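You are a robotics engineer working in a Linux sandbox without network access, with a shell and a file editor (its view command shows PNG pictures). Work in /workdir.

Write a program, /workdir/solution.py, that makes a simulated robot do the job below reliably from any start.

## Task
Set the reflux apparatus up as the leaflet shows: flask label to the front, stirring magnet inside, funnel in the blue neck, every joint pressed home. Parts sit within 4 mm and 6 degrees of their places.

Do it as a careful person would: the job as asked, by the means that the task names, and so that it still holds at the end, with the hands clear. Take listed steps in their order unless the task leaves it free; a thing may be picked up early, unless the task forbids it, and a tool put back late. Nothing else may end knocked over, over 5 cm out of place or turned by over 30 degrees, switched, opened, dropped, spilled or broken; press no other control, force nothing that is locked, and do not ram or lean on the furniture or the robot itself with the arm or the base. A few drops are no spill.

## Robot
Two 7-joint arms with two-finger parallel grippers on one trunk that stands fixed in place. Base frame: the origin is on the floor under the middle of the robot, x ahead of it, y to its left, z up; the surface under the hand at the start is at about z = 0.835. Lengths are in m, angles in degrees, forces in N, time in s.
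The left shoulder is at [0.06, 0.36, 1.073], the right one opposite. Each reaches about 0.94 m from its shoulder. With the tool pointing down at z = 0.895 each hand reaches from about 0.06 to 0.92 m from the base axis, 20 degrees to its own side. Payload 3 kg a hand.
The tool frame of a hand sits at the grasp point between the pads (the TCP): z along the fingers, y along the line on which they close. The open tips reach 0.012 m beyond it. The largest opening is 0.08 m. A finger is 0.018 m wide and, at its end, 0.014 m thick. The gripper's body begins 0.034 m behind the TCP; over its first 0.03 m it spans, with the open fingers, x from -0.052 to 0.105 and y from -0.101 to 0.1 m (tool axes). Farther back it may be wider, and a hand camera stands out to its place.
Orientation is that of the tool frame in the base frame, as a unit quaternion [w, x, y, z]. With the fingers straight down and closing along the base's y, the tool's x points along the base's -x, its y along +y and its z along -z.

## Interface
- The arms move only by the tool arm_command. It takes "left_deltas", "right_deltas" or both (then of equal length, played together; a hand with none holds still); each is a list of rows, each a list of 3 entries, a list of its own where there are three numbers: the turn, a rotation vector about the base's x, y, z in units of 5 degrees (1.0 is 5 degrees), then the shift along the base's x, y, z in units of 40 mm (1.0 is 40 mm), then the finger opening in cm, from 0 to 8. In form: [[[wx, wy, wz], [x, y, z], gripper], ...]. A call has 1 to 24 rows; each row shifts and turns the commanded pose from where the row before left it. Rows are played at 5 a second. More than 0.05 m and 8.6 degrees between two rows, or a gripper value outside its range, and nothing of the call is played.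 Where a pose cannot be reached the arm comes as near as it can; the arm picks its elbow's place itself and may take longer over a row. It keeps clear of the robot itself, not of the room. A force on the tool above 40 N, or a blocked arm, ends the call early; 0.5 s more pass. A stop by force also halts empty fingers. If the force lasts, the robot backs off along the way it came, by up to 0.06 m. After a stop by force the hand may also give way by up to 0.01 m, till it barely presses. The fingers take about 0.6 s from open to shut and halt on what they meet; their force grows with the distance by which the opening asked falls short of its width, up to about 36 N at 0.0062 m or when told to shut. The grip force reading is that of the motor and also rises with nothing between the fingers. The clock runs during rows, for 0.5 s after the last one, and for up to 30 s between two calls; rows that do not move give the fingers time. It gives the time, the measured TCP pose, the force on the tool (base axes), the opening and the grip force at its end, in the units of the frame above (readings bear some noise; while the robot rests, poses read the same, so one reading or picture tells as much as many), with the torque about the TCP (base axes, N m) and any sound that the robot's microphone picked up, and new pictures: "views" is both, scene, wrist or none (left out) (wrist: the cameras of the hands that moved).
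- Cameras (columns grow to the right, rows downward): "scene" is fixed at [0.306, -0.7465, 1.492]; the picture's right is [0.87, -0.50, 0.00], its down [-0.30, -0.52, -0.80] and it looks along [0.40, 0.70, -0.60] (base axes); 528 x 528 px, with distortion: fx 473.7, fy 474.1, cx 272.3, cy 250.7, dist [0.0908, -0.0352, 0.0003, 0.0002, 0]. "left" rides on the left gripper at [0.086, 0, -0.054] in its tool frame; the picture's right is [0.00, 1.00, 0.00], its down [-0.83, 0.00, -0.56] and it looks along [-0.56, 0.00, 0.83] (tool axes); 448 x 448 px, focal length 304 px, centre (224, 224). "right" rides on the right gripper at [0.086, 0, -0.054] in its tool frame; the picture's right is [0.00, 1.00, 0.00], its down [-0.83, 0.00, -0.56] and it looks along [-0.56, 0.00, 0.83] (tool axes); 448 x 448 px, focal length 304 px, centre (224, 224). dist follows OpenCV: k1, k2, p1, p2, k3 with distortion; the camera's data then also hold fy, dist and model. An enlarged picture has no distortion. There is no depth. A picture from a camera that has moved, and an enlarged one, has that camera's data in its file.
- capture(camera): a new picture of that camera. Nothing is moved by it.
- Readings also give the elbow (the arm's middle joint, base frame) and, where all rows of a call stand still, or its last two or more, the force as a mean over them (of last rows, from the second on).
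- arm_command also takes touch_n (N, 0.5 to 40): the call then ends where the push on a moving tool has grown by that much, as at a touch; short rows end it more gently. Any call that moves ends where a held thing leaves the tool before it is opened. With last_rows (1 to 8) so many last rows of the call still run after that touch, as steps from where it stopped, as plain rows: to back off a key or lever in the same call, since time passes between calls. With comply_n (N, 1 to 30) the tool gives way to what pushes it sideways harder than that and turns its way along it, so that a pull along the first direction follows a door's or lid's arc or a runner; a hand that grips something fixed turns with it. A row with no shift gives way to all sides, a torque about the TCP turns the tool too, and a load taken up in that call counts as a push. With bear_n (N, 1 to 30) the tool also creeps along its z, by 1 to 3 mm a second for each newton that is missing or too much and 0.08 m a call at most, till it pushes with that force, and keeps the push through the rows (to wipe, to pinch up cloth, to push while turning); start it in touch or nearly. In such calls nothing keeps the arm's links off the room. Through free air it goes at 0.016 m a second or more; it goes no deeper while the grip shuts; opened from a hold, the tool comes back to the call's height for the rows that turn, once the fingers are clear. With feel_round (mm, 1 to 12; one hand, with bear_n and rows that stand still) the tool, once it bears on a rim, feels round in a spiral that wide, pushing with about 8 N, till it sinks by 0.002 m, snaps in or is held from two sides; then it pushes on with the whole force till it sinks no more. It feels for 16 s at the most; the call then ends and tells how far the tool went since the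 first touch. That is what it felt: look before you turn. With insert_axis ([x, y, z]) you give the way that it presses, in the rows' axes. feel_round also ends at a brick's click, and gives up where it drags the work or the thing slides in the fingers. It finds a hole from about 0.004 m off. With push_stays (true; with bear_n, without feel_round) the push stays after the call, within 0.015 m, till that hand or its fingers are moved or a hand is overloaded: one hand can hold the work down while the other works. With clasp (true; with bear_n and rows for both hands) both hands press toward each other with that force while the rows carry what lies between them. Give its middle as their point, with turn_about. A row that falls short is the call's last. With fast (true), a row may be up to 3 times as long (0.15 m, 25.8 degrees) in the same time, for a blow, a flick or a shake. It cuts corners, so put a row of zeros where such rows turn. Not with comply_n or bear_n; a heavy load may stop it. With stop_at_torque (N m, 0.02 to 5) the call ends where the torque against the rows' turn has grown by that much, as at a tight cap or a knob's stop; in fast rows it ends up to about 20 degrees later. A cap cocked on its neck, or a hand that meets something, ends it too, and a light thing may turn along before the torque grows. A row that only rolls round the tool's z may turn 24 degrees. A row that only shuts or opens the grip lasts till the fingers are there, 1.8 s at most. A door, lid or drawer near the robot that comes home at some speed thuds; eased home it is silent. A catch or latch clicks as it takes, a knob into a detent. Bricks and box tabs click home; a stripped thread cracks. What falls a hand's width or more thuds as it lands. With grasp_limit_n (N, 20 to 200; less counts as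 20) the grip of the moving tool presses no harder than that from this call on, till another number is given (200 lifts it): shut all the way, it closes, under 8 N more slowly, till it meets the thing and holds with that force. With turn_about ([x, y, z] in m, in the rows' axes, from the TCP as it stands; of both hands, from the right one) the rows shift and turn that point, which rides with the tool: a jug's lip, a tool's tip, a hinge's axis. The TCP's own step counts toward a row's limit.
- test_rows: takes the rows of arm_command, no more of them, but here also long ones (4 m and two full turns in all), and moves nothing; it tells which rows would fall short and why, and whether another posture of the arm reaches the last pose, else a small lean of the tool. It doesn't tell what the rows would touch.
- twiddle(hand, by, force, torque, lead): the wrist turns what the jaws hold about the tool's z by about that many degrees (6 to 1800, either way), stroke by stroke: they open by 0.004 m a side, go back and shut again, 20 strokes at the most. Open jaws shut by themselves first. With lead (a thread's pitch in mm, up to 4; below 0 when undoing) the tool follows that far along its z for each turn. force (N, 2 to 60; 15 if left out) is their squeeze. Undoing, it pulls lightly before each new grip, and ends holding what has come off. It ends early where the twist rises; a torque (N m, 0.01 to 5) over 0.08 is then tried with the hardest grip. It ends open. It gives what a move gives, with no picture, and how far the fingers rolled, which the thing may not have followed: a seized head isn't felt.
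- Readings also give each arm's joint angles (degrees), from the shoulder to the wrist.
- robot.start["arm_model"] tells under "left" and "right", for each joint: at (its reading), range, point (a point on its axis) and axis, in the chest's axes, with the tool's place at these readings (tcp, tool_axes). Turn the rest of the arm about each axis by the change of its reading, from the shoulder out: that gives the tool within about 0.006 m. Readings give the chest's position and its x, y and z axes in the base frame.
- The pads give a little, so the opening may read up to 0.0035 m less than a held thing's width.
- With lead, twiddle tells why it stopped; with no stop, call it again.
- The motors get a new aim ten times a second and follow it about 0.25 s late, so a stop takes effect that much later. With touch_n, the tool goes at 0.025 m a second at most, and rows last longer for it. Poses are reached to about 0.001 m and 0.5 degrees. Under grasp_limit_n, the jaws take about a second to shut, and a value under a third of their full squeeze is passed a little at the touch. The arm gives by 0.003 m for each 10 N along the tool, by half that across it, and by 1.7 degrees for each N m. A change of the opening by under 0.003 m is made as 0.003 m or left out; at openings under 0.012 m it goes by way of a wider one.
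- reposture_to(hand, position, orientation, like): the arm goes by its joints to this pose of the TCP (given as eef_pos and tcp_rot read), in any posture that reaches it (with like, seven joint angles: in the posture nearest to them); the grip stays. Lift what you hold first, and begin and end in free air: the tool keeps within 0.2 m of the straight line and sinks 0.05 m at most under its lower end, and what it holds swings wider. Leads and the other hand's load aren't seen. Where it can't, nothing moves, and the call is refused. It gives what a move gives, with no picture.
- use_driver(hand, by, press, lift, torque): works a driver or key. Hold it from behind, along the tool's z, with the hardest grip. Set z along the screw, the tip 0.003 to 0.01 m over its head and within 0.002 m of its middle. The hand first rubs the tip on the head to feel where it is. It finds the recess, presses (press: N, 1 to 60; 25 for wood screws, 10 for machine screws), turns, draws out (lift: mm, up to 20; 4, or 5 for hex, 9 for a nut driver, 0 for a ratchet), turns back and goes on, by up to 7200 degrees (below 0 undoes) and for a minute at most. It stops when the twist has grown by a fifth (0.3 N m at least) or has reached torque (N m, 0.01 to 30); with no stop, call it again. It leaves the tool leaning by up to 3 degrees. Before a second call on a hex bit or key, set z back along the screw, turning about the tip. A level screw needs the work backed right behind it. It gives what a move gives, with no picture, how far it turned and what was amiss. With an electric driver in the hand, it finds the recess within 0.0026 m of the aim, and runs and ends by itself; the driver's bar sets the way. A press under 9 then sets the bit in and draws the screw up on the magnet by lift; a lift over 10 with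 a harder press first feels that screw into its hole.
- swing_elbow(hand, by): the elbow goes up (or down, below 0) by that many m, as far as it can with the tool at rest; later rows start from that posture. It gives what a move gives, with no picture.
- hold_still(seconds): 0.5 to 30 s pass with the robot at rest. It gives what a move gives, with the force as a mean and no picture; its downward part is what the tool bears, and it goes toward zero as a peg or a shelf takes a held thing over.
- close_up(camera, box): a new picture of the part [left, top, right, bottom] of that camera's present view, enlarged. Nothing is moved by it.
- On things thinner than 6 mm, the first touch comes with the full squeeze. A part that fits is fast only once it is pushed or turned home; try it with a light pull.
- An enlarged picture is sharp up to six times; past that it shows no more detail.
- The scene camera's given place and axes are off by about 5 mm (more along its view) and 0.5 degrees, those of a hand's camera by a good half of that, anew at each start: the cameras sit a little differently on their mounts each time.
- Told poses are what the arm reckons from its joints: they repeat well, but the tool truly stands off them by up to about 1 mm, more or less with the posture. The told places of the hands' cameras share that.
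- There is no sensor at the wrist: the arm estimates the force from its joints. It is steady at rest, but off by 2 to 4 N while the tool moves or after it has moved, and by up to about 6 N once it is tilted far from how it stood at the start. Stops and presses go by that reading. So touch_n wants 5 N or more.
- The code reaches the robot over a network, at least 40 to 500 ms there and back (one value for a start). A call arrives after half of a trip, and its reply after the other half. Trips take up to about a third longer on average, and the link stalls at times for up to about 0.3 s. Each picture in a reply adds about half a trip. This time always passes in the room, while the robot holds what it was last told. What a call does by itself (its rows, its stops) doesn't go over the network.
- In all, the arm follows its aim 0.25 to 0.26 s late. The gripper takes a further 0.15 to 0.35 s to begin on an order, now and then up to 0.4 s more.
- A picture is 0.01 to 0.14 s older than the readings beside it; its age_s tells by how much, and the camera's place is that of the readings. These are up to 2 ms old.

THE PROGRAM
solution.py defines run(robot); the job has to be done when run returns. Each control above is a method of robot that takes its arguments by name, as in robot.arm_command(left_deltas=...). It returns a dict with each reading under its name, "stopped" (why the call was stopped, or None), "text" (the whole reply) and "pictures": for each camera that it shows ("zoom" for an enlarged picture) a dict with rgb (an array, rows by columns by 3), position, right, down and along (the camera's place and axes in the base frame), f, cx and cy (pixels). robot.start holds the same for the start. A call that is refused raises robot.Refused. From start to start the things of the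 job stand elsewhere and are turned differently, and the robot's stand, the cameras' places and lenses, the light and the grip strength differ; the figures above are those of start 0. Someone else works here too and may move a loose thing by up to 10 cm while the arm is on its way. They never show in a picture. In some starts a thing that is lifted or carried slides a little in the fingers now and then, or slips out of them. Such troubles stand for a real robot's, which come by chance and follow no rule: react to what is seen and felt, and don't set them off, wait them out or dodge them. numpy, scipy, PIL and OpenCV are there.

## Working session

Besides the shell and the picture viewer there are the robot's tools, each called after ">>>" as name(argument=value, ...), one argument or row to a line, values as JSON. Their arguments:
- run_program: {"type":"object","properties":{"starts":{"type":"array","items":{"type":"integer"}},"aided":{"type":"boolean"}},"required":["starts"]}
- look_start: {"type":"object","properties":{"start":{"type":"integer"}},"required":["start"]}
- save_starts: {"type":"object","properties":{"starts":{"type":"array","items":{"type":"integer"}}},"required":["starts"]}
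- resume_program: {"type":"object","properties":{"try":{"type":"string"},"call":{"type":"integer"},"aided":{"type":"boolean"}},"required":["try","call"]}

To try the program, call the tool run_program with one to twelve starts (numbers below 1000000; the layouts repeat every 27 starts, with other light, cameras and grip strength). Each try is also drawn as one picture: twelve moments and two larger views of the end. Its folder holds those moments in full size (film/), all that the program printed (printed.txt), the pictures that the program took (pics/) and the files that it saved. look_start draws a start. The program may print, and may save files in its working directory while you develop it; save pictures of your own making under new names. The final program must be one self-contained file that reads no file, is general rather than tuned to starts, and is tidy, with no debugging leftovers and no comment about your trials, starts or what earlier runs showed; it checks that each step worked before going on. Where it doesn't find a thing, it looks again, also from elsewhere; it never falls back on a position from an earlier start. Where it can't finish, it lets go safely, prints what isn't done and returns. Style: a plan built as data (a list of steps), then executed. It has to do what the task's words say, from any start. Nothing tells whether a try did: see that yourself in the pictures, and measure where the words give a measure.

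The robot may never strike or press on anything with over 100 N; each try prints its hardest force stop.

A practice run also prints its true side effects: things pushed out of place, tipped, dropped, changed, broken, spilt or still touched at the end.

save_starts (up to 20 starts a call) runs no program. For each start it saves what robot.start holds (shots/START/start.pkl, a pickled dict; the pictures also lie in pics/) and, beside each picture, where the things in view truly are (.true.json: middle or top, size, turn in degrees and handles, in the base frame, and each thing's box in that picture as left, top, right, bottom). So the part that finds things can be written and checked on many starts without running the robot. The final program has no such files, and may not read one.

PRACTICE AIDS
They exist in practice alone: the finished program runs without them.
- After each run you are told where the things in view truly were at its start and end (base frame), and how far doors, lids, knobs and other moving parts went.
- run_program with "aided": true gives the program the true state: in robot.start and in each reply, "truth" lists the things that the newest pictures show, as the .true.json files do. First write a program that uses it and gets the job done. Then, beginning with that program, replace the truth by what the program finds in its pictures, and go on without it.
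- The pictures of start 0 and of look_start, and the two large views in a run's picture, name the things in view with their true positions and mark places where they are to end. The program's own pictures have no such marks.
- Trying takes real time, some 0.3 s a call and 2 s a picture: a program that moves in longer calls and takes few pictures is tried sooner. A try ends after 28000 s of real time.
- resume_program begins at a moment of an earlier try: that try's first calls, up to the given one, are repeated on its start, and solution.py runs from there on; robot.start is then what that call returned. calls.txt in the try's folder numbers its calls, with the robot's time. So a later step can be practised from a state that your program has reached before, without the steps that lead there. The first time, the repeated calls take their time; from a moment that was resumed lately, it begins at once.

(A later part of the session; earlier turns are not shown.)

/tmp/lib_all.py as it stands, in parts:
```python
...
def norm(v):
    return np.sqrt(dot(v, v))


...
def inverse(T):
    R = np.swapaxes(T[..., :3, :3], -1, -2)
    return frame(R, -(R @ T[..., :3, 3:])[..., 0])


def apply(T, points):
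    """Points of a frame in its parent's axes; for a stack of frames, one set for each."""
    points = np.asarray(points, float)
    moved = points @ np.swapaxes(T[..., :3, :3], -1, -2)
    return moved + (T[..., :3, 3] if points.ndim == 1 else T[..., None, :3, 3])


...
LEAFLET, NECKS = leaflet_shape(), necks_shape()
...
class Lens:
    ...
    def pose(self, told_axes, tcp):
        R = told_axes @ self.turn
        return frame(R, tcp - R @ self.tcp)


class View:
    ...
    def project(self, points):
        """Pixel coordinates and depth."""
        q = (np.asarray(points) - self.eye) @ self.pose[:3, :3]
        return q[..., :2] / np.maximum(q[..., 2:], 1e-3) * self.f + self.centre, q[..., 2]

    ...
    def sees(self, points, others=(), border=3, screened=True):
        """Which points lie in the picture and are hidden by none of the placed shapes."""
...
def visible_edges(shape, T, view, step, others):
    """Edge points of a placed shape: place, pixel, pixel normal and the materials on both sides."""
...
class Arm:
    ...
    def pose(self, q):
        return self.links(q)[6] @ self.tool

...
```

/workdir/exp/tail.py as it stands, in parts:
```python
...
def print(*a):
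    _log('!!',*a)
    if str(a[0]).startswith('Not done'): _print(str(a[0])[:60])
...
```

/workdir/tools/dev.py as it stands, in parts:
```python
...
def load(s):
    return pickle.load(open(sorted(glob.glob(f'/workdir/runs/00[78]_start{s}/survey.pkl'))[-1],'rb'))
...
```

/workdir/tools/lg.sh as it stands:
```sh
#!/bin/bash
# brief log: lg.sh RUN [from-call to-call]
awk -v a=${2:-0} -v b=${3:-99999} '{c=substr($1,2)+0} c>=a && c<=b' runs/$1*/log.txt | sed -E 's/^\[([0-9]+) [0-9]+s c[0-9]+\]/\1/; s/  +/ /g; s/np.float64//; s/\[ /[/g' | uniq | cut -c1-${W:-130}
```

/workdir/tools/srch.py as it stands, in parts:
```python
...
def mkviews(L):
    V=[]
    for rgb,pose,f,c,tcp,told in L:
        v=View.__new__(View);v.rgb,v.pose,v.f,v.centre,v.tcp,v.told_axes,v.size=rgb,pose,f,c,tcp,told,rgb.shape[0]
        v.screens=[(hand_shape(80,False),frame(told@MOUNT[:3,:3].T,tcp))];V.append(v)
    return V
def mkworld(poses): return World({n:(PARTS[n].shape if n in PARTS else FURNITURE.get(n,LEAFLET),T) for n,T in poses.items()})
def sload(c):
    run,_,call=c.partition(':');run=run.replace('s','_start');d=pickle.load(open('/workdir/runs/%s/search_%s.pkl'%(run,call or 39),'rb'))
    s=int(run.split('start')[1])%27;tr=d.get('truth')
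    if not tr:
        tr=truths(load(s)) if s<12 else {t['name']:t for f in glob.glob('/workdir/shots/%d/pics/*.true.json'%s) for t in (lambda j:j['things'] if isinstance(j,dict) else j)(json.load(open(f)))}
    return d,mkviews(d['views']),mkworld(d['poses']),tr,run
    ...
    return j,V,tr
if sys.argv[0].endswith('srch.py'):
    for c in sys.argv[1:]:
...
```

View /tmp/m.png

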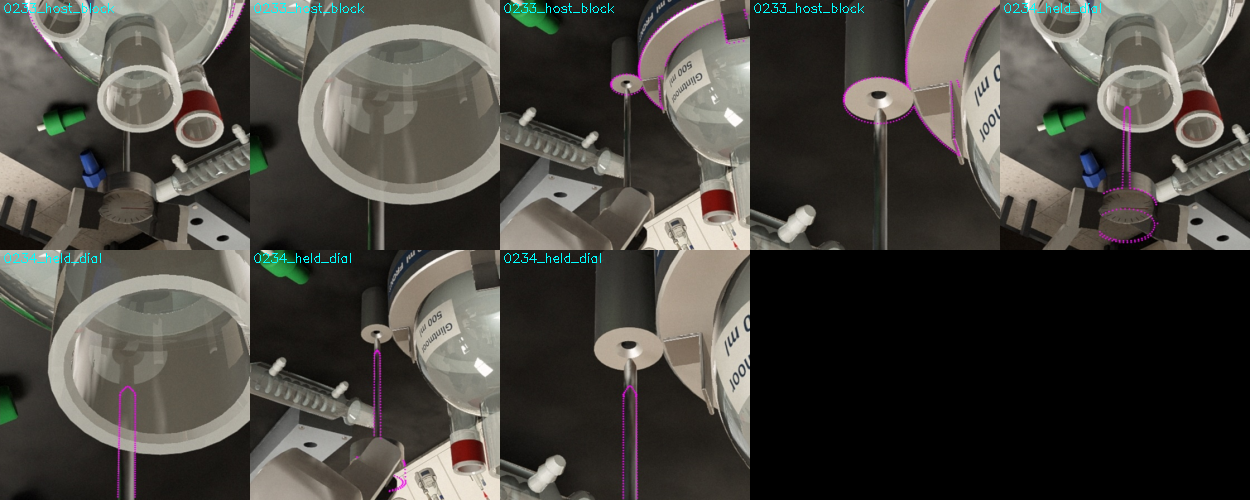

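```bash
cd /workdir && grep -n "magnet" runs/037_start50/log.txt | cut -c1-150 | head -12; grep "magnet" runs/037_start44/log.txt | cut -c1-150 | head -24; W=150 tools/lg.sh 037_start50 120 200 | head -30
```

```text
19:[39 58s c97]   search magnet 14 q0.73 m0.54 [1067.2  -50.5  839.5] [-1. -0.  0.] 46 err[442 340 -28]
143:[353 668s c237] STEP stirring magnet into the flask
144:[353 668s c255] !! Hemmed the fingers cannot get at the magnet
145:[373 713s c259]   search magnet 3 q0.00 m0.00 [0. 0. 0.] [0. 0. 1.] 0 err[-625  390 -868]
146:[386 731s c267]   search magnet 6 q0.65 m0.49 [1072.9  -50.5  839.6] [-1.   -0.05 -0.  ] 159 err[448 340 -28]
147:[386 731s c285] !! Hemmed the fingers cannot get at the magnet
148:[398 771s c292]   search magnet 3 q0.64 m0.57 [1072.6  -50.6  839.7] [1.   0.07 0.  ] 177 err[448 339 -28]
149:[398 771s c310] !! Hemmed the fingers cannot get at the magnet
150:[410 810s c317]   search magnet 3 q0.65 m0.56 [1071.8  -50.4  840.2] [1.   0.04 0.  ] -128 err[447 340 -28]
151:[410 810s c335] !! Hemmed the fingers cannot get at the magnet
152:[422 848s c342]   search magnet 3 q0.65 m0.57 [1071.9  -50.5  840.1] [-1.   -0.04 -0.  ] 117 err[447 340 -28]
153:[422 848s c360] !! Hemmed the fingers cannot get at the magnet
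[39 55s c108]   search magnet 14 q0.75 m0.55 [1071.6  -13.4  840. ] [ 1.   -0.03 -0.  ] 33 err[458 388 -28]
[419 768s c279] STEP stirring magnet into the flask
[419 768s c297] !! Hemmed the fingers cannot get at the magnet
[441 817s c302]   search magnet 3 q0.63 m0.44 [1074.   -12.9  840.5] [1.   0.03 0.  ] -156 err[460 388 -28]
[441 817s c321] !! Hemmed the fingers cannot get at the magnet
[462 865s c328]   search magnet 3 q0.63 m0.47 [1074.3  -12.7  840.5] [-1.   -0.05 -0.  ] 105 err[460 388 -28]
[462 865s c346] !! Hemmed the fingers cannot get at the magnet
[479 909s c353]   search magnet 3 q0.63 m0.45 [1074.6  -12.7  840.2] [-1.   -0.06 -0.  ] 103 err[461 388 -28]
[479 909s c370] !! Hemmed the fingers cannot get at the magnet
[497 952s c373]   search magnet 3 q0.00 m0.00 [0. 0. 0.] [0. 0. 1.] 0 err[-614  401 -868]
[582 1060s c384]   search magnet 14 q0.72 m0.58 [ 613.2 -400.   870.5] [ 0.45 -0.89 -0.01] 2 err[-1  1  2]
[582 1060s c384]  take magnet right tilt0 cost1.04 key(False, 17, 0) open30
[588 1079s c384]   refit magnet q0.87 1.8mm 1.8d err[0 0 0]
[590 1080s c385]   refit magnet q0.88 0.2mm 0.1d err[1 0 0]
[592 1083s c385]   refit magnet q0.80 1.1mm 0.4d err[ 1 -1  0]
[595 1088s c385]   held magnet q0.84 tip [-0.   0.3 -0.2] 1.2d w8.4 err[0 0 1]
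[614 1110s c388]   held magnet q0.58 tip [-0.2 -0.8 -1.1] 2.9d w8.4 err[ 0 -1  0]
[633 1138s c392]   held magnet q0.59 tip [-0.6  0.8  0.4] 2.0d w8.4 err[0 0 0]
120 refit flask q0.74 1.1mm 0.4d err[0 0 1] yaw+0
120 refit flask q0.49 0.3mm 0.9d err[0 0 1] yaw-19
120 refit flask q0.75 0.0mm 12.0d err[0 0 1] yaw-0
120 refit flask q0.74 0.0mm 6.0d err[0 0 1] yaw-0
120 refit flask q0.75 0.0mm 6.0d err[0 0 1] yaw+0
120 refit flask q0.75 0.0mm 12.0d err[0 0 1] yaw+0
120 refit flask q0.55 0.6mm 0.8d err[0 -1 1] yaw+17
120 take dial right tilt35 cost0.17 key(False, 18, 0) open52
134 refit dial q0.85 1.3mm 0.6d err[0 -1 -1]
136 refit dial q0.85 0.6mm 0.1d err[0 -1 0]
138 refit dial q0.70 0.9mm 0.9d err[0 0 -1]
141 held dial q0.83 tip [0.5 -0.3 -0.2] 0.4d w30.5 err[0 0 0]
141 put_down dial [706.8 239.7 854.7]
150 refit dial q0.83 2.9mm 0.2d err[0 0 1]
150 drag left 3.72 218.1mm 36.4d
165 refit block q0.05 2.0mm 0.0d err[-81 10 -1] yaw-2
165 refit block q0.05 7.2mm 0.3d err[-74 8 0] yaw-1
165 !! Trouble the block is not where it was
181 search block 3 q0.79 m0.79 [963.7 105.3 863.6] [0. -0. 1.] -142 err[1 0 0] yaw-0
181 goal [674.8 69.7 835.5] []
181 drag left 2.91 285.3mm 11.3d
189 refit block q0.72 0.4mm 0.1d err[1 0 -1] yaw-0
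191 refit block q0.77 0.4mm 1.6d err[1 0 -1] yaw-2
199 refit block q0.76 4.8mm 1.4d err[0 0 0] yaw-1
199 drag right 1.54 34.1mm 28.3d
```

```bash
cd /workdir && cat > /tmp/q.py <<'EOF'
import sys,pickle,numpy as np
exec(open('/workdir/tools/srch.py').read().split("if sys.argv[0]")[0])
ims=[]
for c,p in (('037s50:398',(1.072,-.05,.84)),('037s44:462',(1.074,-.013,.84)),('037s50',(1.072,-.05,.84))):
    run,_,call=c.partition(':');d=pickle.load(open('/workdir/runs/%s/search_%s.pkl'%(run.replace('s','_start'),call or 39),'rb'));V=mkviews(d['views']);W=mkworld(d['poses']);p=np.array(p)
    print(apply(inverse(W.pose('leaflet')),p)*1e3)
    row=[]
    for v in sorted([v for v in V if v.sees(p[None],border=20)[0]],key=lambda v:norm(v.eye-p))[:3]:
        im=v.rgb.copy()
        for q in visible_edges(LEAFLET,W.pose('leaflet'),v,.01,())[1]: cv2.circle(im,tuple(q.astype(int)),1,(255,0,255),-1)
        cv2.circle(im,tuple(v.project(p)[0].astype(int)),14,(0,255,0),1);row.append(cv2.resize(im,(400,400)))
    ims.append(np.hstack(row+[np.zeros((400,400,3),np.uint8)]*(3-len(row))))
cv2.imwrite('/tmp/m.png',np.vstack(ims)[...,::-1])
EOF
python3 -W ignore /tmp/q.py
```

```text
[ 85.485 208.31    6.443]
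[ 86.011 206.71    5.372]
[ 85.485 208.31    6.443]
```

View /tmp/m.png

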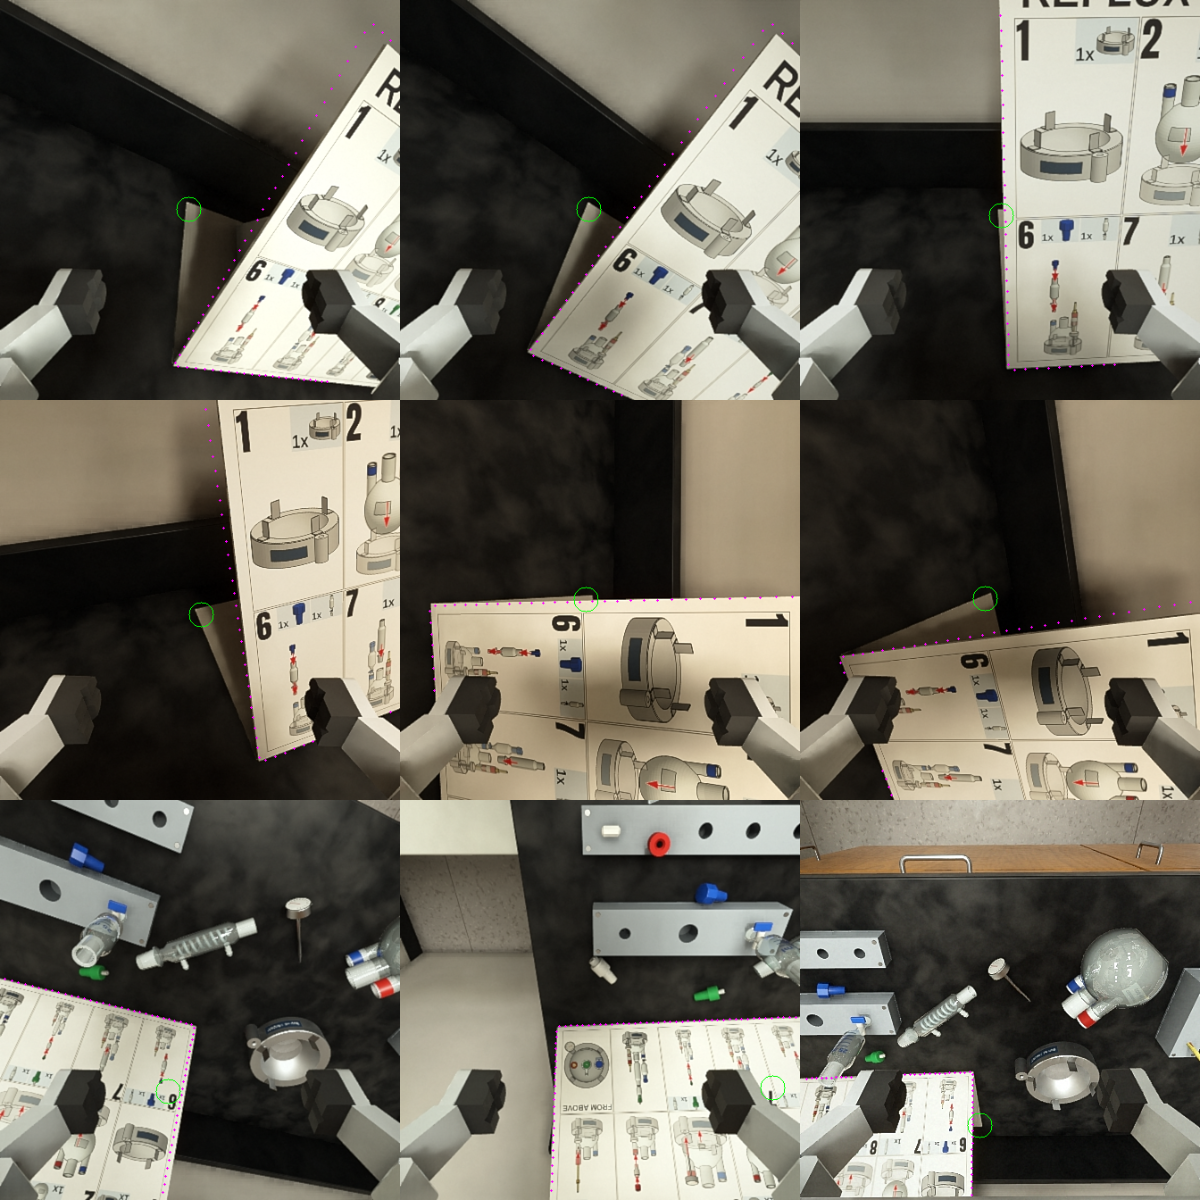

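```bash
cd /workdir && W=175 tools/lg.sh 037_start46 190 345 | grep -v "refit" | head -80
```

```text
209 host block q0.89 [0.89 0.89] [-0.2 -0.7 0.6] 0.3d
210 held flask q0.74 tip [1.7 4.9 2.5] 2.9d w19.6 err[0 0 1] yaw+0
221 host block q0.89 [0.89 0.88] [0.1 -0. 0.2] 0.0d
222 held flask q0.73 tip [-0.1 -0.5 -0. ] 0.3d w19.6 err[0 0 0] yaw+0
223 lined left tilt90 cost0.20 keyNone open42
226 sunk tip-seat [0.1 -0.2 38.1] 0.0d w19.6
227 gw 32.1 tip-seat [0.5 0.5 5.7] 0.0d dF [-2.2 -0.6 0.3] F [0.7 0.3 -2.6] M [-0.22 -0.44 0.12] w19.6
228 gw 4.7 tip-seat [-0.1 0.4 1.4] 0.1d dF [-3.6 -0.8 0.2] F [-0.7 0.1 -2.7] M [-0.05 -0.44 0.05] w19.6
228 inserted tip-seat [-0.1 0.4 1.4] 0.1d
229 gw 2.0 tip-seat [-0.6 0.9 1.2] 0.3d dF [-1.6 -0.1 2. ] F [1.3 -0.1 1.6] M [0.18 -0.52 0.03] w19.6
230 gw 2.0 tip-seat [-0.8 0.9 1.1] 0.3d dF [-1.7 0.7 2. ] F [1.1 -0.2 4.2] M [0.18 -0.45 0.1 ] w19.6
231 gw 2.0 tip-seat [-0.6 1. 1. ] 0.5d dF [-0.9 0.6 4.4] F [1.9 -0.9 8.1] M [0.26 -0.46 0. ] w19.6
232 gw 1.3 tip-seat [-0.6 1. 0.9] 0.5d dF [-0.9 1.2 5.8] F [1.9 -1.1 11.9] M [0.3 -0.45 -0.01] w19.6
233 gw 1.3 tip-seat [-0.4 0.9 0.9] 0.8d dF [-0.9 1.5 5.3] F [1.9 -1.6 13.7] M [0.37 -0.49 -0.02] w19.6
234 gw 1.3 tip-seat [-0.5 0.9 0.6] 0.7d dF [-0.8 0. 6.2] F [1.9 -3.5 15.6] M [0.3 -0.5 -0.03] w19.6
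235 gw 1.3 tip-seat [-0.3 1.2 0.5] 1.0d dF [-0.6 -0.4 6.8] F [2.1 -4.3 17.4] M [0.33 -0.56 -0.04] w19.6
236 gw 1.3 tip-seat [-0.6 1.3 -0. ] 0.6d dF [0.5 -0. 8.9] F [3.2 -4.3 20.6] M [0.07 -0.2 0.03] w19.6
237 gw 1.3 tip-seat [-0.3 1.2 -0.2] 0.7d dF [0.2 -0. 9.6] F [2.9 -5. 23.2] M [0.08 -0.17 0.02] w19.6
238 pressed [] locked 0 [] tip-seat [-0.3 1. -0.4] 0.1d
239 !! Trouble the flask does not snap home
270 host block q0.87 [0.86 0.88] [0.1 -0.1 0.1] 2.0d
271 held flask q0.74 tip [-0.1 -0.9 -0.1] 0.7d w19.6 err[0 0 0] yaw+0
272 lined left tilt91 cost0.13 keyNone open42
275 sunk tip-seat [-0.2 0.1 38. ] 0.1d w19.6
276 gw 31.9 tip-seat [0.3 0.1 6.6] 0.1d dF [0. -0.5 1.6] F [1.3 0.1 -1.5] M [-0.11 -0.29 0.4 ] w19.6
277 gw 5.5 tip-seat [0.3 0.1 0.9] 0.1d dF [0.3 -0.1 2.8] F [1.6 0.5 -0.3] M [-0.15 -0.21 0.35] w19.6
277 inserted tip-seat [0.3 0.1 0.9] 0.1d
278 gw 2.0 tip-seat [0.2 -0. 0.8] 0.1d dF [0. 1.3 3.3] F [1.2 0.4 4.3] M [-0.1 -0.12 0.36] w19.6
279 gw 2.0 tip-seat [0.1 0.4 0.9] 0.2d dF [1.3 0.9 2.4] F [2.4 -0.9 6.1] M [-0.1 -0.13 0.4 ] w19.6
280 gw 1.3 tip-seat [0.2 0.5 0.8] 0.2d dF [0.1 0.2 5.4] F [1.2 -2. 10.2] M [-0.11 -0.08 0.42] w19.6
281 gw 1.3 tip-seat [0.2 0.5 0.7] 0.2d dF [-0.1 0.8 5. ] F [0.9 -2.3 12.3] M [-0.1 -0.04 0.43] w19.6
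282 gw 1.3 tip-seat [0.3 0.4 0.6] 0.3d dF [-0.2 1.3 5.5] F [0.8 -2.3 14. ] M [-0.06 -0.04 0.44] w19.6
283 gw 1.3 tip-seat [0.3 0.1 0.5] 0.4d dF [-0.7 1.2 6.5] F [0.3 -2.7 16.1] M [-0.03 -0.03 0.44] w19.6
284 gw 1.3 tip-seat [0.5 0.3 0.4] 0.6d dF [-0. -0.2 8.8] F [0.9 -4.6 19.6] M [0.11 -0.11 0.49] w19.6
285 gw 1.3 tip-seat [0.4 0.2 0.2] 0.7d dF [0.1 0. 8.3] F [1. -5.1 21.2] M [0.18 -0.13 0.47] w19.6
286 gw 1.3 tip-seat [1.1 0.8 -0.4] 0.4d dF [0.6 3.1 8.9] F [1.5 -2.4 22.8] M [-0.07 -0.05 0.34] w19.6
287 gw 1.3 tip-seat [1.1 0.8 -0.5] 0.3d dF [-1.2 2.7 10.9] F [-0.4 -3.1 25.7] M [-0.07 -0.01 0.36] w19.6
288 pressed [] locked 0 ['flask'] tip-seat [0.4 0.4 -0.3] 0.3d
289 !! Trouble the flask does not snap home
315 host block q0.88 [0.88 0.89] [0.2 -0. -0.1] 1.9d
316 held flask q0.74 tip [-0.8 -1. -0.2] 0.8d w19.6 err[0 0 0] yaw-0
317 lined left tilt91 cost0.16 keyNone open42
324 sunk tip-seat [-0. -0.2 38.2] 0.2d w19.6
325 gw 32.1 tip-seat [0.1 0.3 6.1] 0.2d dF [0. -0.5 -0.9] F [2.3 0.4 -3.7] M [0.08 -0.53 0.38] w19.6
326 gw 5.0 tip-seat [-0.2 0.1 1.3] 0.3d dF [0.6 -1.1 0.1] F [2.9 -0.2 -2.7] M [0.02 -0.47 0.33] w19.6
326 inserted tip-seat [-0.2 0.1 1.3] 0.3d
327 gw 2.0 tip-seat [0. -0.2 1.1] 0.3d dF [0.7 -0.2 2.7] F [3. -0.2 2.4] M [0.05 -0.46 0.36] w19.6
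328 gw 2.0 tip-seat [0. -0.2 1. ] 0.4d dF [-0.5 0.1 3.2] F [1.7 -1. 5.9] M [0.09 -0.4 0.43] w19.6
329 gw 2.0 tip-seat [0.1 -0.1 0.9] 0.3d dF [0.4 -0.1 5.6] F [2.6 -2. 10.4] M [0.06 -0.35 0.48] w19.6
330 gw 1.3 tip-seat [0.4 0.1 0.7] 0.4d dF [-0.1 1.3 4.6] F [2.1 -1.5 12.1] M [0.12 -0.29 0.42] w19.6
331 gw 1.3 tip-seat [0.5 0.3 0.7] 0.5d dF [0.3 1.2 5.3] F [2.5 -2. 13.8] M [0.16 -0.28 0.44] w19.6
332 gw 1.3 tip-seat [0.8 0.1 0.3] 0.5d dF [-0.5 0.6 7.4] F [1.7 -3. 17. ] M [0.17 -0.26 0.4 ] w19.6
333 gw 1.3 tip-seat [0.8 -0.1 0. ] 0.6d dF [-1.1 0.4 5.9] F [1. -3.8 17.4] M [0.14 -0.24 0.31] w19.6
334 gw 1.3 tip-seat [0.8 -0.1 -0. ] 0.6d dF [-1. 0. 7.4] F [1.1 -4.3 19.1] M [0.19 -0.22 0.34] w19.6
335 gw 1.3 tip-seat [0.9 -0.1 -0.5] 0.3d dF [-0.7 2.2 11.8] F [1.4 -2.5 24.5] M [0. -0.2 0.3] w19.6
336 pressed [] locked 0 ['flask'] tip-seat [0.7 0.1 -0.5] 0.1d
```

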